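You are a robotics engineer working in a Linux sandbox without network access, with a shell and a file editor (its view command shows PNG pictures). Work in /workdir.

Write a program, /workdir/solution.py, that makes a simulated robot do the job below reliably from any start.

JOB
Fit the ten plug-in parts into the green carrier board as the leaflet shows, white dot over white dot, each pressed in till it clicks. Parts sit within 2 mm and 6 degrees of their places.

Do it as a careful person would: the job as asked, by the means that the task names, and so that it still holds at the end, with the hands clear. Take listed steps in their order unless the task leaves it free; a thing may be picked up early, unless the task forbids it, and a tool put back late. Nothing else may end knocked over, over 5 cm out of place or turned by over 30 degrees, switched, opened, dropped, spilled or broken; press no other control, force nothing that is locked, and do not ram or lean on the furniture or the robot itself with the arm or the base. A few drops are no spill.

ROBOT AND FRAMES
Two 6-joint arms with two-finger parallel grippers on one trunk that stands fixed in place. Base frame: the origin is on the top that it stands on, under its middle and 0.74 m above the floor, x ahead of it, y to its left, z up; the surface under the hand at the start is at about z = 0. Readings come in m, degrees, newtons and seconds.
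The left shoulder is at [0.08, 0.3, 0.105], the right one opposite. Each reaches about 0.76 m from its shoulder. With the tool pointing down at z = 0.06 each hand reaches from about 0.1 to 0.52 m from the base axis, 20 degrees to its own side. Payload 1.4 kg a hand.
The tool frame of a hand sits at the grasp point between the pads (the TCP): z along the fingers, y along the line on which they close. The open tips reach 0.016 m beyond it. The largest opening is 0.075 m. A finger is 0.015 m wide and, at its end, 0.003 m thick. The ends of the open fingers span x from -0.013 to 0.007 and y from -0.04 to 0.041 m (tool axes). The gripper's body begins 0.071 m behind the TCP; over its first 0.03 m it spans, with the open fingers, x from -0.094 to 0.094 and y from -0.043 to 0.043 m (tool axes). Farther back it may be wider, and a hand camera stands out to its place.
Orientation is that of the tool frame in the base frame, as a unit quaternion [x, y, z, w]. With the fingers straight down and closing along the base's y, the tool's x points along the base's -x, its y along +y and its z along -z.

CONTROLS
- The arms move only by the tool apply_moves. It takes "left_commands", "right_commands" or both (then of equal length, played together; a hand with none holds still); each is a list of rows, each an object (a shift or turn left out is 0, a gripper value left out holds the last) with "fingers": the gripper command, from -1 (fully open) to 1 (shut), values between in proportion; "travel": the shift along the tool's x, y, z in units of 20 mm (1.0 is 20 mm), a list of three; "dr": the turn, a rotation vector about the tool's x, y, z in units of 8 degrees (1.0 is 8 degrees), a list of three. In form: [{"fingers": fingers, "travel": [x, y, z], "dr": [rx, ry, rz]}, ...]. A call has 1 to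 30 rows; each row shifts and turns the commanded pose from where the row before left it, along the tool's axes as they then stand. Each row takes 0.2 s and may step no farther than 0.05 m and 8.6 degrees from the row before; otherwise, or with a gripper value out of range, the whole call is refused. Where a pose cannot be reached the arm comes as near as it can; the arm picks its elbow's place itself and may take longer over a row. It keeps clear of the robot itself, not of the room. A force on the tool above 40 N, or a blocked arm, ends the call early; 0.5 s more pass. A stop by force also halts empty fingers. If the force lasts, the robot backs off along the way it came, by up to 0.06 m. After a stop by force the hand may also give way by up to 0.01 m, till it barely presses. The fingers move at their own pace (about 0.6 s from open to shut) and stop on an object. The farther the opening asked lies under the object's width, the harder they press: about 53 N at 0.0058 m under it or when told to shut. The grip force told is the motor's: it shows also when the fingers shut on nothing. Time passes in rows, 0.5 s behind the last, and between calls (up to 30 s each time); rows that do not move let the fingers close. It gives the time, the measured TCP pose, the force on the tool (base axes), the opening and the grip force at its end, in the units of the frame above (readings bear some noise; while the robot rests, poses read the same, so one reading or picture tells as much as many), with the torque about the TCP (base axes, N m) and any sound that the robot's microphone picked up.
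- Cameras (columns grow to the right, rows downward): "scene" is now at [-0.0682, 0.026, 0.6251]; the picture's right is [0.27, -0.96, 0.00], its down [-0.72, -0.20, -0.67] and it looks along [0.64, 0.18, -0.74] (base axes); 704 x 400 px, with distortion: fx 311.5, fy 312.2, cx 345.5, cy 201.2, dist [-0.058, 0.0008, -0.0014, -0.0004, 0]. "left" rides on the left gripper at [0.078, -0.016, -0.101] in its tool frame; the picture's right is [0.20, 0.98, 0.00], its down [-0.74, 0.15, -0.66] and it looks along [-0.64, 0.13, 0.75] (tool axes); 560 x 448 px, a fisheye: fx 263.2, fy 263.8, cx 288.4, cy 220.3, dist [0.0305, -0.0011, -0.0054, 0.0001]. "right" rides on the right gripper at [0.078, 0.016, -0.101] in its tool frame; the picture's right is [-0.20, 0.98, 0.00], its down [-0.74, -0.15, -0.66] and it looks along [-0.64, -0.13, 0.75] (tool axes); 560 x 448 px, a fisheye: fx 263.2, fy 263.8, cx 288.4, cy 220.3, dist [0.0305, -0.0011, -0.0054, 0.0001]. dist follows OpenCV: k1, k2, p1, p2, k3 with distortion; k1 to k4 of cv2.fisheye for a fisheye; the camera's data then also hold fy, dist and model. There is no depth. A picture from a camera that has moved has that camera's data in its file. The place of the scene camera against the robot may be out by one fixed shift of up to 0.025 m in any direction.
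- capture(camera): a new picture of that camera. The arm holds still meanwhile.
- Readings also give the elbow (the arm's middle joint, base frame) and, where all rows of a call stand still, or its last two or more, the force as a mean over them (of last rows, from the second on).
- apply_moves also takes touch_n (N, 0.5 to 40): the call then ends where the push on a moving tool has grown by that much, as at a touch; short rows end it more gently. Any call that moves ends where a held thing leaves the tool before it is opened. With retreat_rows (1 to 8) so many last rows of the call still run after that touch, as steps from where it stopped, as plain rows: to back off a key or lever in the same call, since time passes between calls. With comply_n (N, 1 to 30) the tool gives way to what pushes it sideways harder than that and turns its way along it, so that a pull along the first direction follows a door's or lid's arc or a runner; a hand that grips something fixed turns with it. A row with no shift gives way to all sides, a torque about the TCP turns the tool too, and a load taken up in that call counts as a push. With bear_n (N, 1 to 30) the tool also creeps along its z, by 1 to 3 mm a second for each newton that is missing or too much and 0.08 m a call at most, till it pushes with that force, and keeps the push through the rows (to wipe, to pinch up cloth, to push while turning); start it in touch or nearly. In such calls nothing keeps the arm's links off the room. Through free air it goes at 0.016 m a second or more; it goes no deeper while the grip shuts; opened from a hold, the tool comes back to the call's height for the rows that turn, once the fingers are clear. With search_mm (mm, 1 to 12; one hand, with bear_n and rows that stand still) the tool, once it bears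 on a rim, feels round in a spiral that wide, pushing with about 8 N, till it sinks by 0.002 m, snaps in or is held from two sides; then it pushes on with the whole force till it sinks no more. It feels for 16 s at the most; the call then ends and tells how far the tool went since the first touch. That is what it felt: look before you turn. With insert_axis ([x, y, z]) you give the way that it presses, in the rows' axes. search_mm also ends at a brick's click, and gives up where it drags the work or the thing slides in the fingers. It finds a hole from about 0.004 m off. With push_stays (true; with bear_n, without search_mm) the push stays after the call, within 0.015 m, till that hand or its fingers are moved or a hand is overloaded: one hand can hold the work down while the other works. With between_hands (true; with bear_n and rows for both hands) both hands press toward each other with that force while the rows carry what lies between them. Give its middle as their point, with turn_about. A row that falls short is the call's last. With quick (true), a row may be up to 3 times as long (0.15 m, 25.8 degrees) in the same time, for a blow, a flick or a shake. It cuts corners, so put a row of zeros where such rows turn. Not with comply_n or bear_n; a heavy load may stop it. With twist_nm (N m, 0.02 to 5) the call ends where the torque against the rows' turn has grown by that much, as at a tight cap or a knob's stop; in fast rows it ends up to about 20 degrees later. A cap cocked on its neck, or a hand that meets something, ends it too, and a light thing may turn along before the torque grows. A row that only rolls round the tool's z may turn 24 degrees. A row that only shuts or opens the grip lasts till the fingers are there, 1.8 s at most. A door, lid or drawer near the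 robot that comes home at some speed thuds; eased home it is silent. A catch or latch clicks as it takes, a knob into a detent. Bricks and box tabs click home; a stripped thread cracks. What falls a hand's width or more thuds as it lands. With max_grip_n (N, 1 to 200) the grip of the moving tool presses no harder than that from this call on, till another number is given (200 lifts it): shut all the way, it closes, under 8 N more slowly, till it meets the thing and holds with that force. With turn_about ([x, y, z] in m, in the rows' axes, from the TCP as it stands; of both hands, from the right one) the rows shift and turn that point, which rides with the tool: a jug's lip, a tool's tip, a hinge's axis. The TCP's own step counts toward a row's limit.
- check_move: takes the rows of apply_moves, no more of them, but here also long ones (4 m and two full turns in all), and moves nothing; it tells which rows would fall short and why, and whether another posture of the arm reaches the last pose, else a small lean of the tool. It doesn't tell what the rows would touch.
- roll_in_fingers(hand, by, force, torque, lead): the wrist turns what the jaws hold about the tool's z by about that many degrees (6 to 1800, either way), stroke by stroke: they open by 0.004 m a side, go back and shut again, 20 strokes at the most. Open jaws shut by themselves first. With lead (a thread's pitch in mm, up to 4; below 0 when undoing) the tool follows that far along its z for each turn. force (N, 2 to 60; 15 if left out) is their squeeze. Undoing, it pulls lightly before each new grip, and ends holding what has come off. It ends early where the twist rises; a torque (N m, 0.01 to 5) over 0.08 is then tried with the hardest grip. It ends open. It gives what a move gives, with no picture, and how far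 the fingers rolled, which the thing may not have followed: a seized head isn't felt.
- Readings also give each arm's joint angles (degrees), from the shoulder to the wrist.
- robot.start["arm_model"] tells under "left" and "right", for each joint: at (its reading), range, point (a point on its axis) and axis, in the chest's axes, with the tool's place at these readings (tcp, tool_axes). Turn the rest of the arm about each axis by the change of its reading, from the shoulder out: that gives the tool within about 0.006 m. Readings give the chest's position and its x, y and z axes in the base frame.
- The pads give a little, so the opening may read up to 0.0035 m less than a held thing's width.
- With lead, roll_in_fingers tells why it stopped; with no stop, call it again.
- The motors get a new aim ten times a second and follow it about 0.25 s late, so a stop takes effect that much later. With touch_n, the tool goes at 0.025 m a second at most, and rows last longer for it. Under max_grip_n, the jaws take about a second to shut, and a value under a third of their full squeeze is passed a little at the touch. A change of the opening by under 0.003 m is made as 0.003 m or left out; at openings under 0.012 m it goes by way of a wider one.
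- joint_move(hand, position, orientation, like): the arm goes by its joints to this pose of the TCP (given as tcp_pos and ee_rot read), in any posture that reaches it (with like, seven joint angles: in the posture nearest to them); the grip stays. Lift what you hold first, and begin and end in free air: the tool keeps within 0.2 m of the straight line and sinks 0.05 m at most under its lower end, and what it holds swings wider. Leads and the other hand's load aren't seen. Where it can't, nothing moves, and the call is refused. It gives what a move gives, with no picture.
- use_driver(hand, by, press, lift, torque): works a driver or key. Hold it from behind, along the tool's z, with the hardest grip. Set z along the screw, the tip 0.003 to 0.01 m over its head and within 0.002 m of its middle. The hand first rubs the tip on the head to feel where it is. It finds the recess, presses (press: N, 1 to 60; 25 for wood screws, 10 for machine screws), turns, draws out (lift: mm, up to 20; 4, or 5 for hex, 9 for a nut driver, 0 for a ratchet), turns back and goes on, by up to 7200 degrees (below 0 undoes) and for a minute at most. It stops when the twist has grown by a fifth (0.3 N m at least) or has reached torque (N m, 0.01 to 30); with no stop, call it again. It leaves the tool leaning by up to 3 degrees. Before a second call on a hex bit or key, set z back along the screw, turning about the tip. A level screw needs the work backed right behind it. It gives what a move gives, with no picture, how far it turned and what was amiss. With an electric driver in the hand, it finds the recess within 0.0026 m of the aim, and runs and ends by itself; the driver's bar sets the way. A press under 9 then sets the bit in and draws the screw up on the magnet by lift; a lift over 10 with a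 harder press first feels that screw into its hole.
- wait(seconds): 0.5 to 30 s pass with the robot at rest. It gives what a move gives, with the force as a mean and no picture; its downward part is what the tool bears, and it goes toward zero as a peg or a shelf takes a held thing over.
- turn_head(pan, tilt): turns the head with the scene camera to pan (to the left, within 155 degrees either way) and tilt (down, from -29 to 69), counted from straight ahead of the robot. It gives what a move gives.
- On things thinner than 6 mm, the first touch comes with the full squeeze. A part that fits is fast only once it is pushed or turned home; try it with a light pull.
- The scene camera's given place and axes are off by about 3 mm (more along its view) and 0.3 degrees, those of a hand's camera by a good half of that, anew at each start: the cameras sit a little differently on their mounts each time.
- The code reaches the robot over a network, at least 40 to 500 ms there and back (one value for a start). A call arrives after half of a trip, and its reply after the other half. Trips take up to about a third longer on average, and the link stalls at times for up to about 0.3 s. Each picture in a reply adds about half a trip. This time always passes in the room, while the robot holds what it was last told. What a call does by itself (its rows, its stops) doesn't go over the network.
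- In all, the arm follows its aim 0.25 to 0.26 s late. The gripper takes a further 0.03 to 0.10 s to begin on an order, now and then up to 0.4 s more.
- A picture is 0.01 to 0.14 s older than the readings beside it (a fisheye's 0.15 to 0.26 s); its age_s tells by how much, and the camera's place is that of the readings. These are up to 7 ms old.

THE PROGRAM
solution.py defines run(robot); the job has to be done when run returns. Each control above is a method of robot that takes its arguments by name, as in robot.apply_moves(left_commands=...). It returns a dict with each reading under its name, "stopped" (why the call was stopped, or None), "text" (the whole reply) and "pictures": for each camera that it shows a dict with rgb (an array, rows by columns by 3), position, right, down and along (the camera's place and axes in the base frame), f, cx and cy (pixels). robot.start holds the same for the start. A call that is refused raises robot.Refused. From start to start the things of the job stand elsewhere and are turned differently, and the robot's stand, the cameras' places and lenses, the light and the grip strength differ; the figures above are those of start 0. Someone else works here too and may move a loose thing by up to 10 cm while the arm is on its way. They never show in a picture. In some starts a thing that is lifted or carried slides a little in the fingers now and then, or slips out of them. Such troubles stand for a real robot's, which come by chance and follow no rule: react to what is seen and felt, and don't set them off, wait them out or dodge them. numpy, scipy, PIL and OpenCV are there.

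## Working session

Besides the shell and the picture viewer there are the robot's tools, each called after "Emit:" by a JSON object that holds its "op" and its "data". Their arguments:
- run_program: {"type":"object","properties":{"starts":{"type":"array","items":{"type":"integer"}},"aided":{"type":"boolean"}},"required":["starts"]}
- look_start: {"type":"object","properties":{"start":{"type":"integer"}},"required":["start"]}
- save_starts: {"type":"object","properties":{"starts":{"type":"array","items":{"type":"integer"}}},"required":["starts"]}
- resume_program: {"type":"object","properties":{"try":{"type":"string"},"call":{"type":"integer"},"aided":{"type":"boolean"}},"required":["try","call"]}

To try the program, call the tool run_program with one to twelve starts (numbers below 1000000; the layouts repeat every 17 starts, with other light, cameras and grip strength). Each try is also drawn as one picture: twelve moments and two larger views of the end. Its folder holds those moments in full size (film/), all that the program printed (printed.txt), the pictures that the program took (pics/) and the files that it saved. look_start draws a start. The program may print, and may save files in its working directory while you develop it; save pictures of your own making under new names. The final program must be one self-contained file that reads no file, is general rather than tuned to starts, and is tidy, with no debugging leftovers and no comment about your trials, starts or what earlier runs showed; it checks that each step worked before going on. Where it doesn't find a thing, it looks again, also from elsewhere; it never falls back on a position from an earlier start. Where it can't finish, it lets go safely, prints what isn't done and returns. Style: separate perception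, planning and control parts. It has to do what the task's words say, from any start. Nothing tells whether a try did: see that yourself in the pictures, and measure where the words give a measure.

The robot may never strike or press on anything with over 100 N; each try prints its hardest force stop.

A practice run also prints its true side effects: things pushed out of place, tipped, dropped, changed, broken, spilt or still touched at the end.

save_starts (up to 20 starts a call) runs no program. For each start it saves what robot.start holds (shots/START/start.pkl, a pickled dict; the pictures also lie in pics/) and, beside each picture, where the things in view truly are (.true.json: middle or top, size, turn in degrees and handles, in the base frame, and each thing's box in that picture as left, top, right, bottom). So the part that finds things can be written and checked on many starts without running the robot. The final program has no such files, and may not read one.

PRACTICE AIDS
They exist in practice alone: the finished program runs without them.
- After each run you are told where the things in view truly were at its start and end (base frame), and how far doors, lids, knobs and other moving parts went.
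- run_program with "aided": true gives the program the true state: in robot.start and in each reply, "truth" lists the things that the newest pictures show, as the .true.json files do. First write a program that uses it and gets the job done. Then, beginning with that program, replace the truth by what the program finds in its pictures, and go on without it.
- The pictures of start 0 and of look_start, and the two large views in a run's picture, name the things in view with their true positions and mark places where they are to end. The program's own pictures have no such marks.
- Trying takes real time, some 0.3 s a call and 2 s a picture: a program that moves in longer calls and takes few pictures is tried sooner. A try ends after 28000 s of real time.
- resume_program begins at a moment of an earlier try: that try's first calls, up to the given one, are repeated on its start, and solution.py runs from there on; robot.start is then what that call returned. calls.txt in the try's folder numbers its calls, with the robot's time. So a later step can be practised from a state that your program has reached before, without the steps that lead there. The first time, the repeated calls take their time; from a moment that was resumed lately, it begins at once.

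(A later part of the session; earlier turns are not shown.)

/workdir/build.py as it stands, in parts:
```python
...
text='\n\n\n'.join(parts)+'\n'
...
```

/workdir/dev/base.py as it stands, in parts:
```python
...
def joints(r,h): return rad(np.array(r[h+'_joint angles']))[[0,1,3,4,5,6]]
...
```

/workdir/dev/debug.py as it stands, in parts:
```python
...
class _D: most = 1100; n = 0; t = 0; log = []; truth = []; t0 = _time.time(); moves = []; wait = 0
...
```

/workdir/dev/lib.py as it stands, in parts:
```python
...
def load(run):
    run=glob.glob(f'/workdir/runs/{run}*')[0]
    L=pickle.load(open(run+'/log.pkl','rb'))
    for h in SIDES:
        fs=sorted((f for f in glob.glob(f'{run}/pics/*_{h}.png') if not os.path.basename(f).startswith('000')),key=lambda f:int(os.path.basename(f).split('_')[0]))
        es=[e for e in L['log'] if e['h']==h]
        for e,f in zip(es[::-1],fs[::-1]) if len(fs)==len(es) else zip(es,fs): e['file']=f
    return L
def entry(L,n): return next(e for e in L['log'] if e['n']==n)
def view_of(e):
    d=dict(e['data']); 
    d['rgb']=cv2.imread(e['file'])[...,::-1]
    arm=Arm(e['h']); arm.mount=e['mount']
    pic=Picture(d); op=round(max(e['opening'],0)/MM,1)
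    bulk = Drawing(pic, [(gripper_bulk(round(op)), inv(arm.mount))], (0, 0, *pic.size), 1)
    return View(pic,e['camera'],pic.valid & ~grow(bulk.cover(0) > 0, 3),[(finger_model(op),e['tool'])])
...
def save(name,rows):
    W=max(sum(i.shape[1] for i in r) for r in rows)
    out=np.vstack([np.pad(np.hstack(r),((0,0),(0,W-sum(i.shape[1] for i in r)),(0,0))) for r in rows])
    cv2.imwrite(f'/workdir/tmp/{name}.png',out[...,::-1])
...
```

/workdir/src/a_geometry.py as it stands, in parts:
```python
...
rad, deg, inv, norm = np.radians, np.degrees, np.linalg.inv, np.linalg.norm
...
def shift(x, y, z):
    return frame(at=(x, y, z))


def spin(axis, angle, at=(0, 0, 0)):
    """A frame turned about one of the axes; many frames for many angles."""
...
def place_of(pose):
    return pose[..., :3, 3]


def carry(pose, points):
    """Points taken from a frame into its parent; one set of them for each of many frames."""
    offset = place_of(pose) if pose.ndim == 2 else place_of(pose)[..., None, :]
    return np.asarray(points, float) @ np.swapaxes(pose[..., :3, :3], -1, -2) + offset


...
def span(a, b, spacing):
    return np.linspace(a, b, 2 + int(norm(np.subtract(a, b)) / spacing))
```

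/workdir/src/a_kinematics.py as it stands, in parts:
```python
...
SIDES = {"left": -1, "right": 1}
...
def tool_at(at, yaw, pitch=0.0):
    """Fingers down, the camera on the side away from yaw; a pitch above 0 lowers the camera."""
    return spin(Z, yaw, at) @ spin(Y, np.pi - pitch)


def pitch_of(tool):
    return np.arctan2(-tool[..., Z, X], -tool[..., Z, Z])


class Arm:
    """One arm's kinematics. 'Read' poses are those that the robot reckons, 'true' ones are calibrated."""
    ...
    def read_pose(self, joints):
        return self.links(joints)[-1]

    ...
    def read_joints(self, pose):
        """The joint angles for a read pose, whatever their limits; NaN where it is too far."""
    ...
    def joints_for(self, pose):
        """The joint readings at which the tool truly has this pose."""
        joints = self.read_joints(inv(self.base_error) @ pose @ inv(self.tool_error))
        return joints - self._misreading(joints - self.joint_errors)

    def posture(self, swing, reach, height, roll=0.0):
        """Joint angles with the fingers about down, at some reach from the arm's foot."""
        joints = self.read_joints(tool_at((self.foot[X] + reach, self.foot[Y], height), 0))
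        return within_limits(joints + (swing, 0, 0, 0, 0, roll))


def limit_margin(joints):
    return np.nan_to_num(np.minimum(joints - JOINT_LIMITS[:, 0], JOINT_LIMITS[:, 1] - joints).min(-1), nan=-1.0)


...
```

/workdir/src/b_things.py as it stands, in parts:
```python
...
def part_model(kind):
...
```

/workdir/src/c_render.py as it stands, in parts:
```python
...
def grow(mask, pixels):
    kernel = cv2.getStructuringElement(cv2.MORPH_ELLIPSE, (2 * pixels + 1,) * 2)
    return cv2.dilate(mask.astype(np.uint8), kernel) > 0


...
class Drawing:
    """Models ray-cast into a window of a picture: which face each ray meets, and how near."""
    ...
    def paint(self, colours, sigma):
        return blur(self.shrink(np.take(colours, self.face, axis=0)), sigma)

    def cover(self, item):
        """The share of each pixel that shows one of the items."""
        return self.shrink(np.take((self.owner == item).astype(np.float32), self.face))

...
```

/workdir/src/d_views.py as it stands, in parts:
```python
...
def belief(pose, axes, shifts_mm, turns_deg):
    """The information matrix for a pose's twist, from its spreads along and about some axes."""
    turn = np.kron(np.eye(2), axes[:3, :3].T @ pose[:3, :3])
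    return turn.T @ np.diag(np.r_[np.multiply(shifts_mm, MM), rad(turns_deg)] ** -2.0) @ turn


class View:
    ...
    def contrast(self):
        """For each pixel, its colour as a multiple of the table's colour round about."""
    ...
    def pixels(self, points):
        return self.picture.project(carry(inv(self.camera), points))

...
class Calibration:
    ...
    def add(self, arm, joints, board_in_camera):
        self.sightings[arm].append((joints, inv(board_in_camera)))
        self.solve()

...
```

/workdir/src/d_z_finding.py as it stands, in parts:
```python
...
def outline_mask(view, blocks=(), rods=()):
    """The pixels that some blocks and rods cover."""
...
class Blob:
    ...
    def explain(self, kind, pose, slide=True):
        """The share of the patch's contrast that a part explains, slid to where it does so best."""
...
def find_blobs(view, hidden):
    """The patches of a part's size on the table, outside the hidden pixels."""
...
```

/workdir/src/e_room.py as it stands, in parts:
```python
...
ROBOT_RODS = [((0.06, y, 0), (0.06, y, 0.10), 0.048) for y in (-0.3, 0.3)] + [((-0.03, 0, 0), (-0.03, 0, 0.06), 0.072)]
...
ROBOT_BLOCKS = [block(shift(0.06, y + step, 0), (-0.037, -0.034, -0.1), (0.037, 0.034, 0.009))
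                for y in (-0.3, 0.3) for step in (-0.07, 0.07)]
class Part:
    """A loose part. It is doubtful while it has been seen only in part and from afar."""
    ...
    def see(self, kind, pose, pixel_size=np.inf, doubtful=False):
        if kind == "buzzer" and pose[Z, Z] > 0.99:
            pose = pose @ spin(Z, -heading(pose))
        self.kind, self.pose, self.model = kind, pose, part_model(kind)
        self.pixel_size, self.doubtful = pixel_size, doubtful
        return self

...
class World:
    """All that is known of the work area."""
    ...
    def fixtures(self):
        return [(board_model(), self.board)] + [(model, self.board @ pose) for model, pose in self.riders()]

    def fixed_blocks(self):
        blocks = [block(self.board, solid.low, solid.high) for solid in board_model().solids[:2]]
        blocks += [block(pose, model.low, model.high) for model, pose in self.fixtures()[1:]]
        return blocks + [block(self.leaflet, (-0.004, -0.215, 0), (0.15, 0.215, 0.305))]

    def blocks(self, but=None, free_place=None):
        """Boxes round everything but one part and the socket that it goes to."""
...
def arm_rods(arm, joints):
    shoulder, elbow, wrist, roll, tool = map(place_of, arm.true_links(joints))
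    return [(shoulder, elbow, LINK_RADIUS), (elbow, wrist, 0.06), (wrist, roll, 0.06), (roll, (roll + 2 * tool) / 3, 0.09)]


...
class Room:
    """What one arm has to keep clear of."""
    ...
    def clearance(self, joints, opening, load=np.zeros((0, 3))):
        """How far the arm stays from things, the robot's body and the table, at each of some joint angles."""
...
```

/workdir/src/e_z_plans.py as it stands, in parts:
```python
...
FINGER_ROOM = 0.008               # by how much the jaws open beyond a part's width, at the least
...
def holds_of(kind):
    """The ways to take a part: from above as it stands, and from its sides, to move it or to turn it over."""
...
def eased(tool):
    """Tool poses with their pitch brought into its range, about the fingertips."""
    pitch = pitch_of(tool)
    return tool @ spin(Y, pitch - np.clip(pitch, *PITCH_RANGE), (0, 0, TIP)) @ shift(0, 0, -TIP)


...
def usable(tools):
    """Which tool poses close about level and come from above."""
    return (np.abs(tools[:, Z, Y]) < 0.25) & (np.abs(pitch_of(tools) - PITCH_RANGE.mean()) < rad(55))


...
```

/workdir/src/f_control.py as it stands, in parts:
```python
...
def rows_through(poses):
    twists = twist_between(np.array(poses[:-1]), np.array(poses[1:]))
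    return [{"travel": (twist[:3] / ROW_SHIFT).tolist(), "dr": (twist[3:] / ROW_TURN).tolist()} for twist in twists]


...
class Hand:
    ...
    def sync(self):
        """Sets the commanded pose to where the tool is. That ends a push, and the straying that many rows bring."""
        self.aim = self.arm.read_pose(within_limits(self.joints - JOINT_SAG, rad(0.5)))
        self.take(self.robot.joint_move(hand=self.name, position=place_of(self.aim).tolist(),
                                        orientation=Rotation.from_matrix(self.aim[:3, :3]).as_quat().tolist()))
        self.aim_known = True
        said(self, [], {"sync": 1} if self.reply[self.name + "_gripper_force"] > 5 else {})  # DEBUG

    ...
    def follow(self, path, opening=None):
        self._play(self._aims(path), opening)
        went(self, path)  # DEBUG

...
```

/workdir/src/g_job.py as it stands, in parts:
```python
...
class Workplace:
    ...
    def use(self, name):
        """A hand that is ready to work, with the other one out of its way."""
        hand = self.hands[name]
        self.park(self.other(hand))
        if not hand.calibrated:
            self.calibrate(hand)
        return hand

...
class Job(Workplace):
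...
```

```bash
cd /workdir/dev; cat > s1.py <<'E'
from lib import *
def world_of(e):
    w=World(e['wboard'],shift(2,0,0)); w.seated=e['seated']; return w
def blobs_of(e):
    v=view_of(e); world=world_of(e)
    hidden = outline_mask(v, world.fixed_blocks()[:-1] + ROBOT_BLOCKS, ROBOT_RODS)
    for model, pose in v.props:
        hidden |= Drawing(v.picture, [(model, inv(v.camera) @ pose)], (0, 0, *v.picture.size), 1).cover(0) > 0
    return v,world,find_blobs(v,grow(hidden,2))
if __name__=='__main__':
  for run in sys.argv[1:]:
    L=load(run); seen=set()
    for e in L['log']:
        if e.get('tag')!='look': continue
        m=carry(e['pose'],part_model(e['kind']).middle); key=(e['kind'],tuple((m*100).round()))
        if key in seen: continue
        seen.add(key)
        v,w,bl=blobs_of(e)
        if not bl: print(run,e['n'],'no blob'); continue
        b=min(bl,key=lambda b:norm(b.middle-m)); pose=e['pose']
        fit=v.fit(part_model(e['kind']),pose,belief(pose,np.eye(4),[10,10,1.5],[.1,.1,10]),(3,2,1.2,.7),w.fixtures())
        print(run,e['n'],e['kind'],'score %.2f'%e['score'],'agree %.2f'%fit.agreement,'explain %.2f'%b.explain(e['kind'],fit.pose,False).score,'dz %.1f'%((fit.pose[2,3]-pose[2,3])*1000),'px %.2f'%(b.pixel_size*1000),'whole',b.whole)
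E
python s1.py 025_start8 025_start0 025_start2 025_start5 025_start7 025_start13
```

```text
025_start8 25 driver score 0.83 agree 0.83 explain 0.82 dz 0.7 px 0.67 whole True
025_start8 65 driver score 0.85 agree 0.87 explain 0.84 dz 0.2 px 0.66 whole True
025_start8 91 driver score 0.84 agree 0.87 explain 0.82 dz 0.9 px 0.65 whole False
025_start8 94 driver score 0.88 agree 0.87 explain 0.88 dz 0.1 px 0.64 whole False
025_start8 121 regulator score 0.46 agree 0.67 explain 0.25 dz 3.1 px 0.65 whole True
025_start8 193 processor score 0.89 agree 0.85 explain 0.92 dz 2.0 px 0.63 whole True
025_start8 236 sensor score 0.88 agree 0.93 explain 0.83 dz 1.5 px 0.65 whole True
025_start8 313 radio score 0.89 agree 0.90 explain 0.88 dz -0.9 px 0.62 whole True
025_start8 339 buzzer score 0.97 agree 0.95 explain 0.98 dz -1.8 px 0.66 whole True
025_start8 368 relay score 0.51 agree 0.86 explain 0.15 dz -0.9 px 0.63 whole True
025_start8 465 fuse score 0.88 agree 0.86 explain 0.91 dz -1.2 px 0.64 whole True
025_start8 485 fuse score 0.81 agree 0.78 explain 0.84 dz -2.2 px 0.66 whole True
025_start0 24 driver score 0.86 agree 0.87 explain 0.84 dz 0.2 px 0.66 whole True
025_start0 69 driver score 0.82 agree 0.87 explain 0.78 dz 0.7 px 0.66 whole True
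025_start0 96 driver score 0.81 agree 0.81 explain 0.81 dz 1.7 px 0.68 whole True
025_start0 146 regulator score 0.64 agree 0.75 explain 0.52 dz 2.9 px 0.65 whole True
025_start0 162 regulator score 0.82 agree 0.80 explain 0.84 dz 1.4 px 0.63 whole True
025_start0 189 processor score 0.87 agree 0.83 explain 0.90 dz 1.2 px 0.64 whole True
025_start0 216 sensor score 0.85 agree 0.89 explain 0.82 dz 2.3 px 0.66 whole True
025_start0 257 radio score 0.88 agree 0.90 explain 0.86 dz 0.7 px 0.64 whole True
025_start0 281 buzzer score 0.88 agree 0.88 explain 0.88 dz 2.1 px 0.65 whole True
025_start0 354 relay score 0.70 agree 0.88 explain 0.53 dz 1.8 px 0.65 whole True
025_start0 356 relay score 0.71 agree 0.87 explain 0.55 dz 2.0 px 0.64 whole True
025_start0 397 fuse score 0.91 agree 0.89 explain 0.93 dz -1.2 px 0.62 whole True
025_start0 416 fuse score 0.89 agree 0.89 explain 0.89 dz -1.6 px 0.65 whole True
025_start0 433 fuse score 0.80 agree 0.85 explain 0.76 dz -2.2 px 0.66 whole True
025_start2 25 driver score 0.86 agree 0.87 explain 0.85 dz 0.7 px 0.66 whole True
025_start2 74 driver score 0.81 agree 0.85 explain 0.77 dz 0.2 px 0.65 whole True
025_start2 100 driver score 0.85 agree 0.87 explain 0.84 dz -0.3 px 0.66 whole True
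025_start2 128 regulator score 0.83 agree 0.81 explain 0.86 dz 2.4 px 0.64 whole True
025_start2 233 processor score 0.82 agree 0.80 explain 0.84 dz 2.6 px 0.63 whole True
025_start2 236 sensor score 0.91 agree 0.94 explain 0.87 dz 2.0 px 0.64 whole True
025_start2 320 buzzer score 0.93 agree 0.93 explain 0.93 dz -1.9 px 0.64 whole True
025_start2 349 relay score 0.79 agree 0.90 explain 0.68 dz 2.4 px 0.63 whole True
025_start2 368 relay score 0.87 agree 0.87 explain 0.87 dz -1.9 px 0.67 whole True
025_start2 401 fuse score 0.85 agree 0.83 explain 0.87 dz -0.3 px 0.63 whole True
025_start2 422 fuse score 0.79 agree 0.84 explain 0.74 dz -3.2 px 0.65 whole True
025_start5 24 driver score 0.82 agree 0.84 explain 0.80 dz 0.7 px 0.66 whole True
025_start5 66 driver score 0.89 agree 0.88 explain 0.91 dz -0.1 px 0.68 whole True
025_start5 113 driver score 0.83 agree 0.84 explain 0.83 dz -2.1 px 0.66 whole True
025_start5 134 driver score 0.83 agree 0.82 explain 0.83 dz 1.3 px 0.67 whole True
025_start5 169 regulator score 0.79 agree 0.76 explain 0.83 dz -0.1 px 0.62 whole True
025_start5 191 regulator score 0.80 agree 0.75 explain 0.84 dz -0.2 px 0.62 whole True
025_start5 225 processor score 0.86 agree 0.80 explain 0.91 dz 2.6 px 0.63 whole True
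025_start5 263 sensor score 0.90 agree 0.94 explain 0.87 dz 0.7 px 0.66 whole True
025_start5 361 radio score 0.87 agree 0.89 explain 0.84 dz -0.6 px 0.61 whole True
025_start5 402 buzzer score 0.96 agree 0.95 explain 0.97 dz -3.2 px 0.64 whole True
025_start5 432 relay score 0.92 agree 0.91 explain 0.94 dz -3.6 px 0.63 whole True
025_start5 469 relay score 0.86 agree 0.85 explain 0.87 dz 0.1 px 0.68 whole True
025_start5 473 relay score 0.91 agree 0.92 explain 0.90 dz 0.7 px 0.65 whole True
025_start5 512 fuse score 0.90 agree 0.89 explain 0.91 dz -3.5 px 0.63 whole True
025_start5 532 fuse score 0.76 agree 0.84 explain 0.69 dz -0.9 px 0.67 whole True
025_start7 39 driver score 0.89 agree 0.89 explain 0.90 dz -1.9 px 0.66 whole True
025_start7 92 driver score 0.84 agree 0.87 explain 0.82 dz -0.4 px 0.67 whole True
025_start7 112 driver score 0.74 agree 0.82 explain 0.66 dz -0.0 px 0.65 whole True
025_start7 139 driver score 0.88 agree 0.88 explain 0.87 dz 0.2 px 0.66 whole True
025_start7 174 regulator score 0.84 agree 0.82 explain 0.86 dz -0.4 px 0.62 whole True
025_start7 204 processor score 0.89 agree 0.86 explain 0.92 dz -0.6 px 0.62 whole True
025_start7 224 processor score 0.87 agree 0.84 explain 0.90 dz -0.4 px 0.63 whole True
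025_start7 260 sensor score 0.83 agree 0.91 explain 0.76 dz -1.0 px 0.66 whole True
025_start7 308 radio score 0.88 agree 0.88 explain 0.88 dz -1.1 px 0.63 whole True
025_start7 341 buzzer score 0.96 agree 0.94 explain 0.98 dz -1.9 px 0.65 whole True
025_start7 368 relay score 0.93 agree 0.91 explain 0.95 dz -2.4 px 0.64 whole True
025_start7 406 relay score 0.82 agree 0.81 explain 0.83 dz -1.3 px 0.65 whole True
025_start7 439 fuse score 0.89 agree 0.90 explain 0.89 dz -4.7 px 0.62 whole True
025_start7 458 fuse score 0.87 agree 0.90 explain 0.84 dz -2.8 px 0.64 whole True
025_start7 478 fuse score 0.77 agree 0.85 explain 0.70 dz -3.8 px 0.64 whole True
025_start13 25 driver score 0.88 agree 0.88 explain 0.88 dz -1.6 px 0.65 whole True
025_start13 86 driver score 0.70 agree 0.74 explain 0.66 dz 0.5 px 0.66 whole True
025_start13 125 driver score 0.51 agree 0.67 explain 0.36 dz 1.8 px 0.65 whole True
025_start13 160 regulator score 0.80 agree 0.77 explain 0.84 dz -1.7 px 0.62 whole True
025_start13 187 processor score 0.79 agree 0.75 explain 0.84 dz 0.3 px 0.63 whole True
025_start13 205 processor score 0.83 agree 0.77 explain 0.89 dz 0.5 px 0.61 whole True
025_start13 243 sensor score 0.86 agree 0.95 explain 0.77 dz -1.0 px 0.65 whole True
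025_start13 289 radio score 0.79 agree 0.77 explain 0.80 dz -0.4 px 0.61 whole True
025_start13 309 radio score 0.73 agree 0.79 explain 0.67 dz 1.0 px 0.64 whole True
025_start13 338 buzzer score 0.91 agree 0.92 explain 0.90 dz -1.1 px 0.64 whole True
025_start13 369 relay score 0.66 agree 0.80 explain 0.52 dz -0.4 px 0.64 whole False
025_start13 392 relay score 0.89 agree 0.90 explain 0.89 dz -2.4 px 0.64 whole True
025_start13 445 fuse score 0.89 agree 0.90 explain 0.89 dz -2.0 px 0.65 whole True
025_start13 488 fuse score 0.89 agree 0.88 explain 0.89 dz -1.7 px 0.65 whole True
025_start13 508 fuse score 0.81 agree 0.84 explain 0.78 dz -2.6 px 0.65 whole True
```

```bash
cd /workdir/dev; cat > s2.py <<'E'
from s1 import *
rows=[[],[],[]]
for run,n in [a.split(':') for a in sys.argv[1:]]:
    L=load(run); e=entry(L,int(n)); v,w,bl=blobs_of(e); model=part_model(e['kind']); pose=e['pose']
    m=carry(pose,model.middle); b=min(bl,key=lambda b:norm(b.middle-m))
    c=v.pixels(m).round().astype(int); win=(c[0]-45,c[1]-45,c[0]+45,c[1]+45); sl=np.s_[win[1]:win[3],win[0]:win[2]]
    d=Drawing(v.picture,[(model,inv(v.camera)@pose)],win,2)
    drawn=d.paint(d.expected,1.2)
    con=v.contrast[sl].copy()
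    rows[0].append(lab(u8(v.picture.rgb[sl],3),f'{run[-3:]} {n}')); rows[1].append(u8(con*0.6*np.where(grow(b.mask,3)[sl],1,0.8)[...,None],3)); rows[2].append(u8(drawn*0.6,3))
    k=d.cover(0)>0.99; print(run,n,'light',v.light,'seen',con[k].mean(0),'drawn',drawn[k].mean(0), 'mask',b.mask.sum(),k.sum())
save('ov',rows)
E
python s2.py 025_start8:395 025_start8:121 025_start0:146 025_start0:354 025_start13:125 025_start13:392
```

```text
025_start8 395 light [0.565 0.51  0.404] seen [1.163 0.807 0.62 ] drawn [1.023 0.632 0.298] mask 1635 1534
025_start8 121 light [0.6   0.533 0.416] seen [0.653 0.746 1.062] drawn [0.349 0.502 0.974] mask 2141 1891
025_start0 146 light [0.553 0.494 0.376] seen [0.578 0.672 0.998] drawn [0.356 0.502 0.951] mask 2007 1751
025_start0 354 light [0.518 0.463 0.353] seen [1.202 0.793 0.558] drawn [1.008 0.624 0.297] mask 1802 1653
025_start13 125 light [0.565 0.467 0.353] seen [0.804 0.663 0.788] drawn [0.844 0.578 0.695] mask 1678 1499
025_start13 392 light [0.6   0.498 0.376] seen [1.085 0.672 0.343] drawn [0.985 0.566 0.221] mask 1870 1791
```

View /workdir/tmp/ov.png

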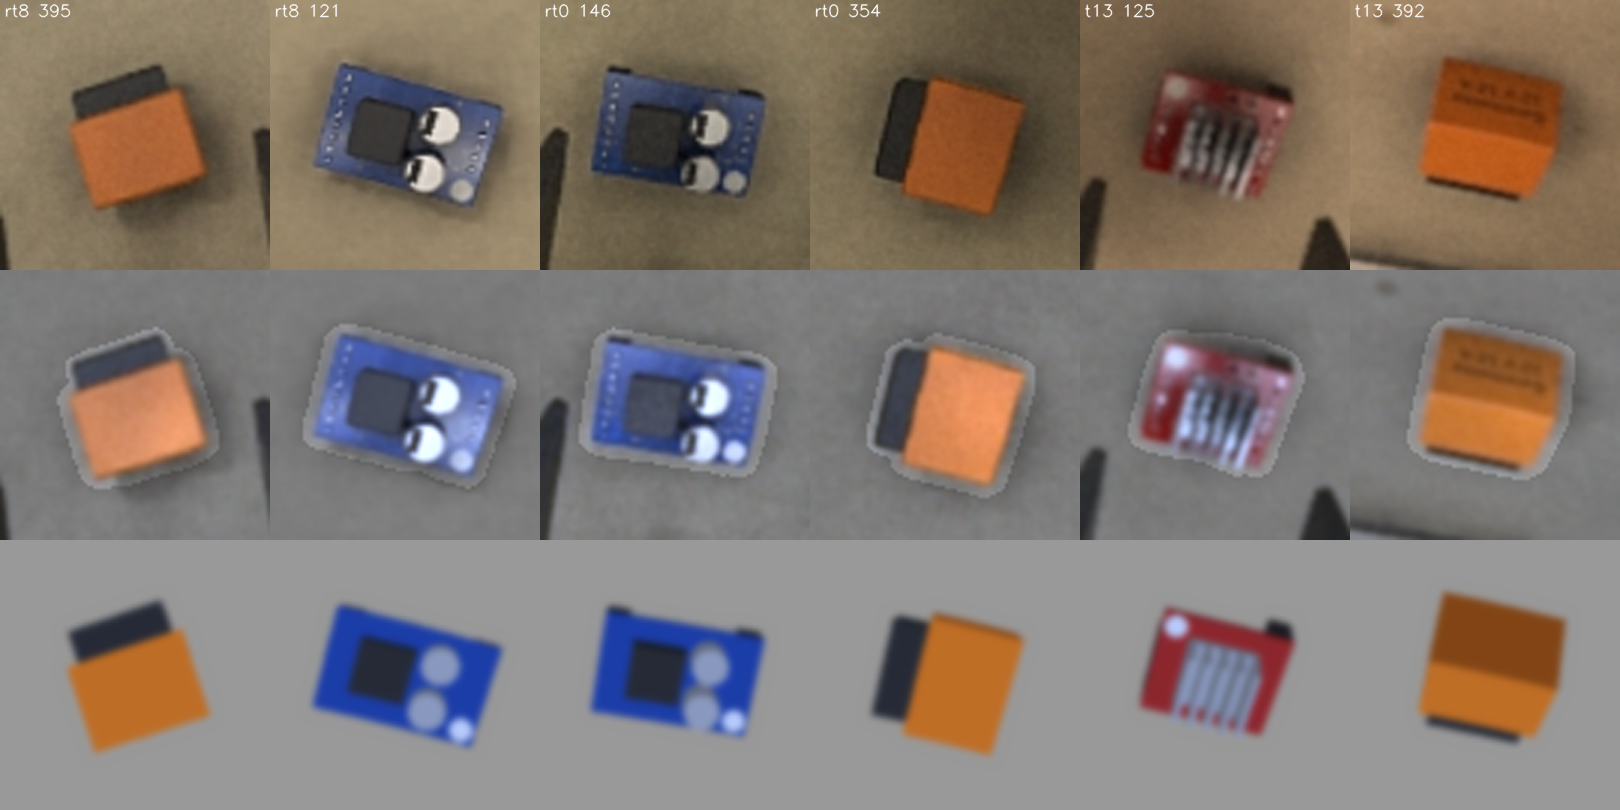

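```bash
cd /workdir/dev; cat plan_test.py; cat > p1.py <<'E'
from lib import *
def setup(e):
    w=World(e['board'],e['leaflet']); w.seated=e['seated']; me=None
    for k,p,d,is_me,bad in e['loose']:
        part=Part().see(k,p,doubtful=d); part.bad_holds=bad; w.loose.append(part)
        if is_me: me=part
    arms={}
    for n,(je,te,mo,be) in e['arms'].items():
        a=Arm(n); a.joint_errors,a.tool_error,a.mount,a.base_error=je,te,mo,be; arms[n]=a
    return w,me,arms
PARK=rad(-80),0.22,0.15
def rooms_of(w,me,arms,place):
    return {n:Room(a,w.blocks(me,place),arm_rods(o,o.posture(*PARK))) for (n,a),o in zip(arms.items(),list(arms.values())[::-1])}
if __name__=='__main__':
    L=load(sys.argv[1]); e=[e for e in L['log'] if e['h']=='plan'][-1]
    w,me,arms=setup(e); rooms=rooms_of(w,me,arms,int(sys.argv[2])); print(me.middle, me.bad_holds, {n:deg(a.joint_errors) for n,a in arms.items()})
    for n,room in rooms.items():
        for i,h in enumerate(holds_of(me.kind)):
            t=me.pose@h.tool
            if not usable(t[None])[0]: continue
            t=eased(t); q=room.arm.joints_for(t); m=limit_margin(q)
            if m<-0.3: continue
            f=room.clearance(q[None],h.width+FINGER_ROOM)
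            print(n,i,'w',h.width,'pitch %.0f'%deg(pitch_of(t)),'margin %.1f'%deg(m),deg(q).round(),np.ravel(f)*1000)
E
python p1.py 025_start0 7; python - <<'E'
import json,glob
for s in (0,2,8):
    f=glob.glob(f'/workdir/shots/{s}/pics/*scene*.true.json')[0]
    d=json.load(open(f)); d=d if isinstance(d,list) else d.get('things',d)
    print(s,[(t['name'],[round(x,3) for x in t.get('centre',t.get('top',[0]))[:2]]) for t in d])
E
```

```text
from truth import *
arms={h:Arm(h) for h in SIDES}
park={h:a.posture(rad(-80),0.22,0.15) for h,a in arms.items()}
for st in eval(sys.argv[1]):
    w=true_world(st); line=[]; t0=time.time(); print('start',st,'board',place_of(w.board),round(deg(heading(w.board))),len(w.loose),'parts')
    now=dict(park)
    for place in [0,1,2,3,4,5,6,9,7,8]:
        kind=PLACES[place].kind; c=[p for p in w.loose if p.kind==kind]
        if not c: line.append(kind+':missing'); continue
        part=c[0]; txt=kind[:4]+':'
        for n in range(6):
            rooms={h:Room(a,w.blocks(part,place),arm_rods(arms[o],park[o])) for (h,a),o in zip(arms.items(),list(arms)[::-1])}
            j=Journey(w,part,place,rooms); s=j.next_step()
            if s is None: txt+=f'NONE at {part.middle} plug {j.plugging.min():.1f}'; break
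            a=arms[s.hand]; t=s.grasp; txt+='C' if abs(t[2,1])>0.05 else ''; t2=eased(s.target@s.hold.tool)
            txt+=f'{s.hand[0]}{deg(pitch_of(t)):.0f}>{deg(pitch_of(t2)):.0f}'.replace('-0>','0>').replace('>-0','>0').replace('0>0','')+(f'({j.cost:.1f})' if n==0 else '')+' '
            q1=a.joints_for(raised(t,APPROACH)); q2=a.joints_for(raised(t2,APPROACH))
            o='left' if s.hand=='right' else 'right'
            if now[o] is not park[o]:
                if route(Room(arms[o],w.blocks(),arm_rods(a,park[s.hand])),now[o],park[o],0.04) is None: txt+='NOPARK '
                now[o]=park[o]
            if route(Room(a,w.blocks(),arm_rods(arms[o],park[o])),now[s.hand],q1,s.hold.width+FINGER_ROOM) is None: txt+='NOROUTE1 '
            if route(Room(a,w.blocks(part),arm_rods(arms[o],park[o])),q1,q2,s.hold.width,carry(inv(s.hold.tool),part.model.outline)) is None: txt+='NOROUTE2 '
            now[s.hand]=q2
            if s.final: w.loose.remove(part); w.seated.add(place); break
            part.pose=s.target
        line.append(txt)
    print('   ',' | '.join(line),round(time.time()-t0,1),flush=True)
[0.155 0.296 0.009] {('left', 17), ('left', 16), ('left', 13), ('right', 20), ('left', 12), ('right', 42), ('left', 15), ('left', 21), ('left', 18), ('left', 14)} {'left': array([ 0.523,  0.61 ,  0.215,  0.346,  1.828, -1.206]), 'right': array([-0.446,  1.725, -0.473,  4.105, -1.931, -1.371])}
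left 12 w 0.024 pitch 0 margin 21.4 [-25. -38. 154.  63.  88.  64.] [50.    -7.571  4.996]
left 13 w 0.024 pitch -0 margin 21.0 [ 25. -38. 154.  64.  88. -65.] [50.    -6.883  4.996]
left 14 w 0.024 pitch -18 margin 24.0 [-45. -19. 151.  61.  76.  43.] [50.    -3.727  3.174]
left 15 w 0.024 pitch 18 margin 18.8 [ -8. -40. 153.  69.  71. -99.] [50.    -6.587  3.177]
left 16 w 0.024 pitch 18 margin 19.5 [  7. -41. 154.  69. 106.  97.] [50.    -6.817  3.156]
left 17 w 0.024 pitch -18 margin 23.0 [ 47. -21. 152.  62. 101. -43.] [50.    -3.267  3.153]
left 18 w 0.024 pitch -36 margin 25.8 [-55.   2. 146.  62.  70.  29.] [50.     5.985  2.27 ]
left 20 w 0.024 pitch 39 margin -17.1 [ 39. -22. 151.  76. 117. 135.] [50.    -0.685  2.   ]
left 21 w 0.024 pitch -36 margin 26.2 [ 57.   1. 148.  62. 107. -29.] [35.393  1.054  2.28 ]
left 100 w 0.025 pitch -0 margin 25.7 [  1. -27. 149.  58.  88.   0.] [ 45.12  -31.612   5.   ]
left 102 w 0.025 pitch -18 margin 26.0 [  1.  -4. 140.  62.  88.   1.] [ 17.444 -18.992   3.155]
left 104 w 0.025 pitch 18 margin 17.7 [  1. -54. 157.  58.  88.   0.] [ 50.    -35.282   3.188]
left 105 w 0.025 pitch -18 margin -11.9 [-159.  -69.  165.  100.   82.   19.] [ 50.    -79.348   3.185]
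left 106 w 0.025 pitch -36 margin 19.0 [  1.  16. 131.  69.  88.   1.] [0.246 5.674 2.287]
left 108 w 0.025 pitch 38 margin -2.2 [ -3. -90. 163.  68.  85.  -3.] [ 50.    -41.803   2.017]
right 20 w 0.024 pitch 39 margin 54.1 [82. 52. 56. 28. 88. -3.] [50.     0.696  1.994]
right 42 w 0.024 pitch 48 margin 74.2 [82. 44. 77.  5. 87. -2.] [46.911  9.526  2.225]
0 [('motor driver module', [0.454, 0.183]), ('motor driver module', [0.312, 0.427]), ('motor driver module', [0.205, -0.064]), ('regulator module', [0.136, 0.222]), ('processor module', [0.298, 0.009]), ('motion sensor module', [0.09, 0.462]), ('radio module', [0.188, 0.226]), ('power relay', [0.156, 0.295]), ('fuse cartridge', [0.359, 0.343]), ('round buzzer', [0.46, 0.044]), ('leaflet', [0.599, 0.219])]
2 [('motor driver module', [0.291, 0.455]), ('motor driver module', [0.16, 0.228]), ('motor driver module', [0.072, 0.114]), ('regulator module', [0.463, 0.439]), ('processor module', [0.134, 0.447]), ('motion sensor module', [0.103, 0.57]), ('radio module', [0.174, 0.003]), ('power relay', [0.456, 0.208]), ('fuse cartridge', [0.482, 0.493]), ('round buzzer', [0.415, 0.105]), ('leaflet', [0.613, 0.294])]
8 [('motor driver module', [0.299, 0.547]), ('motor driver module', [0.421, 0.313]), ('motor driver module', [0.307, 0.093]), ('regulator module', [0.119, 0.448]), ('processor module', [0.349, 0.019]), ('motion sensor module', [0.326, 0.599]), ('radio module', [0.188, 0.219]), ('power relay', [0.122, 0.078]), ('fuse cartridge', [0.454, 0.248]), ('round buzzer', [0.364, 0.115]), ('leaflet', [0.61, 0.315])]
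```

```bash
cd /workdir/dev; grep -n "===== 7" ../runs/025_start0/printed.txt | head -2; awk '/===== 7/{f=1} f' ../runs/025_start0/printed.txt | head -40 | cut -c1-420
```

```text
186:[323 564s] ===== 7 relay [154.8 294.7   9. ]
190:[326 574s] ===== 7 relay [154.8 294.7   9. ]
[323 564s] ===== 7 relay [154.8 294.7   9. ]
[323 564s]    plan left 18 w 24.00 pitch -36 cant 0 [160.  80.   0.] y60.0 up [0. 0. 1.]
[326 574s]    call left 5 {} [157.9 310.1  70.7] F [1.0, 0.0, 1.7] w 46.50 left hand out of reach, approached as far as the arm can: row 3 (row 3: the arm would meet the robot's body; short by 0.01 m and 0.0 degrees)
[326 574s] SETBACK a pose is out of reach
[326 574s] ===== 7 relay [154.8 294.7   9. ]
[326 574s]    plan left 18 w 24.00 pitch -36 cant 0 [160.  80.   0.] y60.0 up [0. 0. 1.]
[327 576s]    bad hold there is no clear way
[327 576s]    plan left 13 w 24.00 pitch 0 cant -12 [440.  307.5   9. ] y180.0 up [0. 1. 0.]
[328 576s]    check: left hand would fall short: row 27, 28, 29 (row 27: the arm would meet the robot's body; short by 0.007 m and 0.0 degrees; no clear posture reaches the last pose from here; it does with the tool turned by [0.0, 15.0, 0.0] degrees about the base axes)
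[328 576s]    bad hold the arm can't get down to the part
[328 576s]    plan left 12 w 24.00 pitch 0 cant 12 [440.  307.5   9. ] y180.0 up [0. 1. 0.]
[329 576s]    check: left hand would fall short: row 18, 19, 20 (row 18: the arm would meet the robot's body; short by 0.003 m and 0.0 degrees; no clear posture reaches the last pose from here; it does with the tool turned by [-15.0, 0.0, 3.0] degrees about the base axes)
[329 576s]    bad hold the arm can't get down to the part
[329 576s]    plan left 17 w 24.00 pitch -18 cant -11 [170.8  73.7   9. ] y-120.0 up [0. 1. 0.]
[330 576s]    check: left hand would fall short: row 27, 28, 29 (row 27: the arm would meet the robot's body; short by 0.004 m and 0.0 degrees; another posture of the arm reaches the last pose)
[330 576s]    bad hold the arm can't get down to the part
[330 576s]    plan left 14 w 24.00 pitch -18 cant 11 [440.  307.5   9. ] y180.0 up [0. 1. 0.]
[331 576s]    check: left hand would fall short: row 12, 13 (row 12: the arm would meet the robot's body; short by 0.019 m and 0.0 degrees; another posture of the arm reaches the last pose)
[331 576s]    bad hold the arm can't get down to the part
[331 576s]    plan right 42 w 24.00 pitch 48 cant 0 [170.8  73.7   9. ] y-120.0 up [0. 1. 0.]
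[335 595s] calibrate 0.82 [-21.7   3.9  19.7   3.2   3.9  -1.5]
[335 595s]    mount 0.87 [ 77.6  15.7 -99. ]
[337 600s] calibrate 0.78 [-4.8 12.   1.2  2.3  0.8 -1.3]
[337 600s]    mount 0.89 [ 77.7  15.8 -99.5]
[339 608s] calibrate 0.78 [ 0.   0.7  2.4 -0.4 -0.2  0.1]
[339 608s]    mount 0.84 [ 77.7  15.8 -99.1]
[341 614s] calibrate 0.71 [-3.  -0.7  1.7  1.1 -0.6 -0.1]
[341 614s]    mount 0.73 [ 77.5  15.8 -99.8]
[343 622s] calibrate 0.71 [-1.   2.9 -1.3  1.6 -0.7 -0.2]
[343 622s]    mount 0.82 [ 77.4  15.8 -99. ]
[347 640s] calibrate 0.89 [-0.8 -1.9  0.3  0.1 -0.2  0.1]
[347 640s]    mount 0.93 [ 77.6  15.8 -99.4]
[347 640s] calibrated right [-0.45  1.73 -0.47  4.1  -1.93 -1.37] [ 77.6  15.8 -99.1]
[348 640s]    check: right hand would fall short: row 26, 27, 28, 29 (row 26: the arm would meet the other arm; short by 0.041 m and 6.0 degrees; no clear posture reaches the last pose from here)
[348 640s]    bad hold the arm can't get down to the part
[348 640s]    plan left 15 w 24.00 pitch 18 cant -11 [440.  307.5   9. ] y180.0 up [0. 1. 0.]
[350 654s]    bad hold there is no clear way
[350 654s]    plan left 16 w 24.00 pitch 18 cant 11 [160.   92.5   9. ] y0.0 up [0. 1. 0.]
[350 654s]    bad hold there is no clear way
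[350 654s]    plan left 21 w 24.00 pitch -36 cant 0 [210.8 -73.8   9. ] y-60.0 up [0. 1. 0.]
```

```bash
cd /workdir; cat build.py; head -30 dev/x_gallery.py; grep -h "would meet" runs/02*/printed.txt | grep -v "025_start0" | cut -c1-220 | sort | uniq | head -30
```

```text
import glob, re, sys
parts=[open(f).read().strip('\n') for f in sorted(glob.glob('/workdir/src/*.py'))]
text='\n\n\n'.join(parts)+'\n'
out='/workdir/solution.py'
if sys.argv[1]=='final':
    text=''.join(l for l in text.splitlines(True) if not l.rstrip().endswith('# DEBUG')).replace("except Setback as setback:","except Setback:")
    out=sys.argv[2] if len(sys.argv)>2 else out
else:
    text='import os; os.environ.setdefault("OPENBLAS_NUM_THREADS","1")\n'+text+open('/workdir/dev/debug.py').read()
    if len(sys.argv)>2: text+='\n'+open(sys.argv[2]).read()
open(out,'w').write(text)
compile(text,'solution','exec'); print(len(text.splitlines()),'lines')
_old_run = Job.run
def _gallery(self):
    _old_run(self)
    for name in ('right', 'left'):
        hand = self.use(name)
        for places, dist in (((0, 1, 4), 0.15), ((2, 3, 6), 0.15), ((5, 7, 8, 9), 0.15)):
            target = np.mean([place_of(self.world.seat(p)) for p in places], 0) + (0, 0, 0.01)
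            joints, costs = viewpoints(self.room(hand), target, dist, 0.012)
            joints = joints[costs < costs.min(initial=np.inf) + 0.6]
            chosen = list(joints[spread_out(joints * (1, 1, 1, 1.5, 1.5, 1.5), 9 if name == 'right' else 4)])
            while chosen:
                try: self.travel(hand, chosen.pop(int(norm(chosen - hand.joints, axis=1).argmin())), FULL_OPENING)
                except Setback: continue
                hand.view(); _D.log[-1].update(tag='gallery')
    self.park(hand)
Job.run = _gallery
[139 269s]    call left 8 {} [139.4 226.9  72.7] F [0.4, -2.0, 3.3] w 43.90 left hand out of reach, approached as far as the arm can: row 6 (row 6: the arm would meet the robot's body; short by 0.008 m and 0.0 degrees)
[141 270s]    check: left hand would fall short: row 2, 3, 4, 5 (row 2: the arm would meet the robot's body; short by 0.008 m and 1.0 degrees; no clear posture reaches the last pose from here; it does with the tool turne
[251 441s]    check: left hand would fall short: row 29 (row 29: the arm would meet the robot's body; short by 0.007 m and 0.0 degrees; no clear posture reaches the last pose from here; it does with the tool turned by [8
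[326 574s]    call left 5 {} [157.9 310.1  70.7] F [1.0, 0.0, 1.7] w 46.50 left hand out of reach, approached as far as the arm can: row 3 (row 3: the arm would meet the robot's body; short by 0.01 m and 0.0 degrees)
[328 576s]    check: left hand would fall short: row 27, 28, 29 (row 27: the arm would meet the robot's body; short by 0.007 m and 0.0 degrees; no clear posture reaches the last pose from here; it does with the tool turn
[329 576s]    check: left hand would fall short: row 18, 19, 20 (row 18: the arm would meet the robot's body; short by 0.003 m and 0.0 degrees; no clear posture reaches the last pose from here; it does with the tool turn
[330 576s]    check: left hand would fall short: row 27, 28, 29 (row 27: the arm would meet the robot's body; short by 0.004 m and 0.0 degrees; another posture of the arm reaches the last pose)
[331 576s]    check: left hand would fall short: row 12, 13 (row 12: the arm would meet the robot's body; short by 0.019 m and 0.0 degrees; another posture of the arm reaches the last pose)
[348 640s]    check: right hand would fall short: row 26, 27, 28, 29 (row 26: the arm would meet the other arm; short by 0.041 m and 6.0 degrees; no clear posture reaches the last pose from here)
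[351 654s]    check: left hand would fall short: row 26, 27, 28, 29 (row 26: the arm would meet the robot's body; short by 0.01 m and 1.0 degrees; no clear posture reaches the last pose from here; it does with the tool t
[352 654s]    check: right hand would fall short: row 27, 28, 29 (row 27: the arm would meet the other arm; short by 0.039 m and 4.0 degrees; no clear posture reaches the last pose from here; it does with the tool turned
[435 705s]    check: left hand would fall short: row 1, 2 (row 1: the arm would meet the robot's body; short by 0.01 m and 2.0 degrees; no clear posture reaches the last pose from here; it does with the tool turned by [-
```

```bash
cd /workdir; cat > dev/x_probe.py <<'E'
def _probe(self):
    rng = np.random.default_rng(int(abs(self.robot.start['left_tcp_pos'][0]) * 1e4))
    for hand in self.hands.values():
        hand.sync()
        back = hand.arm.posture(hand.joints[0], *PARK[1:], hand.joints[5])
        hand.follow([*span(hand.joints, back, rad(5))[1:], *span(back, hand.arm.posture(*PARK), rad(6))[1:]])
    out = []
    _D.most = 5000
    for name, target, count in (('left', 'own', 330), ('right', 'other', 170), ('right', 'own', 100), ('right', 'trunk', 80)):
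        hand, other = self.hands[name], self.other(self.hands[name]); arm = hand.arm
        other.follow(span(other.joints, other.arm.posture(*PARK), rad(6))[1:])
        hand.follow(span(hand.joints, arm.posture(0, 0.25, 0.15), rad(6))[1:], 0.045); hand.sync()
        centre = {'own': arm.foot, 'other': other.arm.foot, 'trunk': np.array([-0.03, 0, 0])}[target]
        done = 0
        while done < count:
            az = rng.uniform(-1.5, 1.5) if target != 'other' else rng.uniform(-1.6, 0.5)
            z = rng.choice([0.018, 0.03, 0.05, 0.08, 0.12])
            turn = tool_at((0, 0, 0), rng.uniform(-np.pi, np.pi), rad(rng.uniform(-40, 50))) @ spin(X, rad(rng.uniform(-12, 12)))
            poses = np.array([shift(centre[0] + r * np.cos(az), centre[1] + r * np.sin(az), z) @ turn for r in np.arange(22)[::-1] * 0.008 + 0.04 + 0.03 * (target != 'own')])
            q = arm.read_joints(poses); ok = limit_margin(q) > rad(1.5)
            if not ok[:12].all(): continue
            n = len(ok) if ok.all() else ok.argmin(); poses, q = poses[:n], q[:n]
            lead = arm.read_pose(np.linspace(hand.joints, q[0], 9)[1:-1])
            rows = rows_through([hand.aim, *lead, *poses])
            try: text = self.robot.check_move(**{f"{name}_commands": rows})["text"]
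            except self.robot.Refused as e: text = 'REFUSED ' + str(e)
            out.append(dict(h=name, target=target, q=q, text=text[:600], other=other.joints.copy())); done += 1
    pickle.dump(out, open('probe.pkl', 'wb'))
Job.run = _probe
E
python build.py dev dev/x_probe.py
```

```text
2246 lines
```

Emit:
{"op": "run_program", "data": {"starts": [0,2]}}

```text
start 0: the program ran to its end; ended at 226 s after 696 calls; force stops 0; side effects: none; picture: runs/026_start0/film.png
truly, at the start (base frame, m): motor driver module middle [0.454, 0.183, 0.011], turned 81.0 degrees; motor driver module middle [0.312, 0.427, 0.011], turned -140.0 degrees; motor driver module middle [0.205, -0.064, 0.011], turned 59.0 degrees; regulator module middle [0.136, 0.222, 0.01], turned 90.0 degrees; processor module middle [0.298, 0.009, 0.007], turned 168.0 degrees; motion sensor module middle [0.09, 0.462, 0.009], turned 8.0 degrees; radio module middle [0.188, 0.226, 0.01], turned -91.0 degrees; power relay middle [0.156, 0.295, 0.009], turned 177.0 degrees; fuse cartridge middle [0.359, 0.343, 0.005], turned 67.0 degrees; round buzzer middle [0.46, 0.044, 0.009], turned -158.0 degrees; leaflet middle [0.599, 0.219, 0.133], turned -93.0 degrees
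truly, at the end (base frame, m): motor driver module middle [0.454, 0.183, 0.011], turned 81.0 degrees; motor driver module middle [0.312, 0.427, 0.011], turned -140.0 degrees; motor driver module middle [0.205, -0.064, 0.011], turned 59.0 degrees; regulator module middle [0.136, 0.222, 0.01], turned 90.0 degrees; processor module middle [0.298, 0.009, 0.007], turned 168.0 degrees; radio module middle [0.188, 0.226, 0.01], turned -91.0 degrees; power relay middle [0.156, 0.295, 0.009], turned 177.0 degrees; fuse cartridge middle [0.359, 0.343, 0.005], turned 67.0 degrees; round buzzer middle [0.46, 0.044, 0.009], turned -158.0 degrees
real 97 waiting 96 cpu 2 MB 100 calls 696 sim 203.4

start 2: the program ran to its end; ended at 67 s after 696 calls; force stops 0; side effects: none; picture: runs/026_start2/film.png
truly, at the start (base frame, m): motor driver module middle [0.291, 0.455, 0.011], turned 102.0 degrees; motor driver module middle [0.16, 0.228, 0.011], turned -16.0 degrees; motor driver module middle [0.072, 0.114, 0.011], turned -62.0 degrees; regulator module middle [0.463, 0.439, 0.01], turned -69.0 degrees; processor module middle [0.134, 0.447, 0.007], turned -33.0 degrees; motion sensor module middle [0.103, 0.57, 0.009], turned 53.0 degrees; radio module middle [0.174, 0.003, 0.01], turned -177.0 degrees; power relay middle [0.456, 0.208, 0.009], turned -12.0 degrees; fuse cartridge middle [0.482, 0.493, 0.005], turned -63.0 degrees; round buzzer middle [0.415, 0.105, 0.009], turned 65.0 degrees; leaflet middle [0.613, 0.294, 0.133], turned -89.0 degrees
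truly, at the end (base frame, m): motor driver module middle [0.291, 0.455, 0.011], turned 102.0 degrees; motor driver module middle [0.16, 0.228, 0.011], turned -16.0 degrees; motor driver module middle [0.072, 0.114, 0.011], turned -62.0 degrees; regulator module middle [0.463, 0.439, 0.01], turned -69.0 degrees; motion sensor module middle [0.103, 0.57, 0.009], turned 53.0 degrees; radio module middle [0.174, 0.003, 0.01], turned -177.0 degrees; power relay middle [0.456, 0.208, 0.009], turned -12.0 degrees; fuse cartridge middle [0.482, 0.493, 0.005], turned -63.0 degrees; round buzzer middle [0.415, 0.105, 0.009], turned 65.0 degrees
real 76 waiting 75 cpu 2 MB 100 calls 696 sim 62.5
```

```bash
cd /workdir/dev; cat > c1.py <<'E'
from lib import *
import collections
D=[d for r in ('026_start0','026_start2') for d in pickle.load(open(f'/workdir/runs/{r}/probe.pkl','rb'))]
S=[]
for d in D:
    m=re.search(r'\(row (\d+): ([^;]*)',d['text'])
    d['why']=m.group(2) if m else 'ok'; d['k']=int(m.group(1))-7 if m else None
if __name__=='__main__':
    print(collections.Counter((d['h'],d['target'],d['why'],None if d['k'] is None else d['k']>0) for d in D))
    for d in D[:4]: print(len(d['q']),d['text'])
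E
python c1.py
```

```text
Counter({('left', 'own', "the arm would meet the robot's body", True): 597, ('right', 'own', "the arm would meet the robot's body", True): 184, ('right', 'other', "the arm would meet the robot's body", True): 182, ('right', 'trunk', "the arm would meet the robot's body", True): 111, ('right', 'other', 'ok', None): 86, ('right', 'other', 'the arm would meet the other arm', True): 60, ('left', 'own', 'ok', None): 56, ('right', 'trunk', "the arm would meet the robot's body", False): 40, ('right', 'own', 'ok', None): 13, ('right', 'other', "the arm would meet the robot's body", False): 12, ('right', 'trunk', 'ok', None): 8, ('left', 'own', "the arm would meet the robot's body", False): 7, ('right', 'own', "the arm would meet the robot's body", False): 3, ('right', 'trunk', 'the arm would meet the other arm', True): 1})
22 left hand would fall short: row 20, 21, 22, 23, 24, 25, 26, 27, 28, 29 (row 20: the arm would meet the robot's body; short by 0.011 m and 0.0 degrees; no clear posture reaches the last pose from here)
20 left hand would fall short: row 23, 24, 25, 26, 27 (row 23: the arm would meet the robot's body; short by 0.006 m and 0.0 degrees; no clear posture reaches the last pose from here)
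22 left hand would fall short: row 17, 18, 19, 20, 21, 22, 23, 24, 25, 26, 27, 28, 29 (row 17: the arm would meet the robot's body; short by 0.005 m and 0.0 degrees; no clear posture reaches the last pose from here)
22 left hand would fall short: row 13, 14, 15, 16, 17, 18, 19, 20, 21, 22, 23, 24, 25, 26, 27, 28, 29 (row 13: the arm would meet the robot's body; short by 0.003 m and 0.0 degrees; no clear posture reaches the last pose from here)
```

```bash
cd /workdir/dev; sed -i 's/int(m.group(1))-7/int(m.group(1))-8/' c1.py; cat > c2.py <<'E'
from c1 import *
import matplotlib; matplotlib.use('Agg')
import matplotlib.pyplot as plt
arms={h:Arm(h) for h in SIDES}
for tg in ('own','other','trunk'):
    vals=[];oks=[]
    for d in D:
        if d['target']!=tg: continue
        a=arms[d['h']]; o=arms['left' if d['h']=='right' else 'right']
        room=Room(a,[],arm_rods(o,d['other']))
        c=room.clearance(d['q'],0.045).robot
        if d['k'] is None: oks.append(c.min())
        elif d['k']>0: vals.append((c[d['k']]+c[d['k']-1])/2)
    print(tg,len(vals),np.percentile(vals,[0,5,25,50,75,95,100])*1000,'ok',np.percentile(oks,[0,25,50])*1000)
E
python c2.py 2>&1 | tail -5 || true; python -c "import matplotlib" 
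```

```text
Traceback (most recent call last):
  File "/workdir/dev/c2.py", line 2, in <module>
    import matplotlib; matplotlib.use('Agg')
    ^^^^^^^^^^^^^^^^^
ModuleNotFoundError: No module named 'matplotlib'Traceback (most recent call last):
  File "<string>", line 1, in <module>
    import matplotlib
ModuleNotFoundError: No module named 'matplotlib'
```

```bash
cd /workdir/dev; sed -i '/matplotlib/d' c2.py; cat >> c2.py <<'E'
# where the foot's axis is, in the tool's frame, at the boundary (upright tools, by height)
img=np.full((900,1500,3),255,np.uint8)
for col,(lo,hi) in enumerate(((0,0.04),(0.04,0.09),(0.09,0.2))):
  for row,sel in enumerate((lambda p:abs(p)<14,lambda p:abs(p)>=14)):
    c=np.array([250+500*col,225+450*row]); cv2.drawMarker(img,tuple(c),(0,0,0))
    for r in (50,100,150): cv2.circle(img,tuple(c),int(r*1.3),(200,200,200))
    for d in D:
        if d['target']!='own' or not d['k'] or d['k']<1: continue
        a=arms[d['h']]; T=a.read_pose(d['q'][d['k']]); p=deg(pitch_of(T))
        if not(lo<T[2,3]<hi and sel(p)): continue
        yaw=np.arctan2(T[1,1],T[0,1])-np.pi/2
        v=(spin(Z,-yaw)[:3,:3]@(a.foot-place_of(T)))[:2]*1300
        cv2.circle(img,tuple((c+v).astype(int)),3,(int(np.clip(128+3*p,0,255)),0,int(np.clip(128-3*p,0,255))),-1)
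cv2.imwrite('/workdir/tmp/ov.png',img[...,::-1])
E
python c2.py
```

```text
own 751 [-24.688  -9.453  -1.071   5.098  11.797  25.945  40.448] ok [-4.702  6.216 11.941]
other 209 [-24.061  -8.206   4.198  11.375  20.132  30.9    40.89 ] ok [-19.201   3.572  10.293]
trunk 88 [-42.4   -27.443 -12.999  -5.667   1.703   9.944  24.301] ok [-23.231  -8.624  -4.13 ]
```

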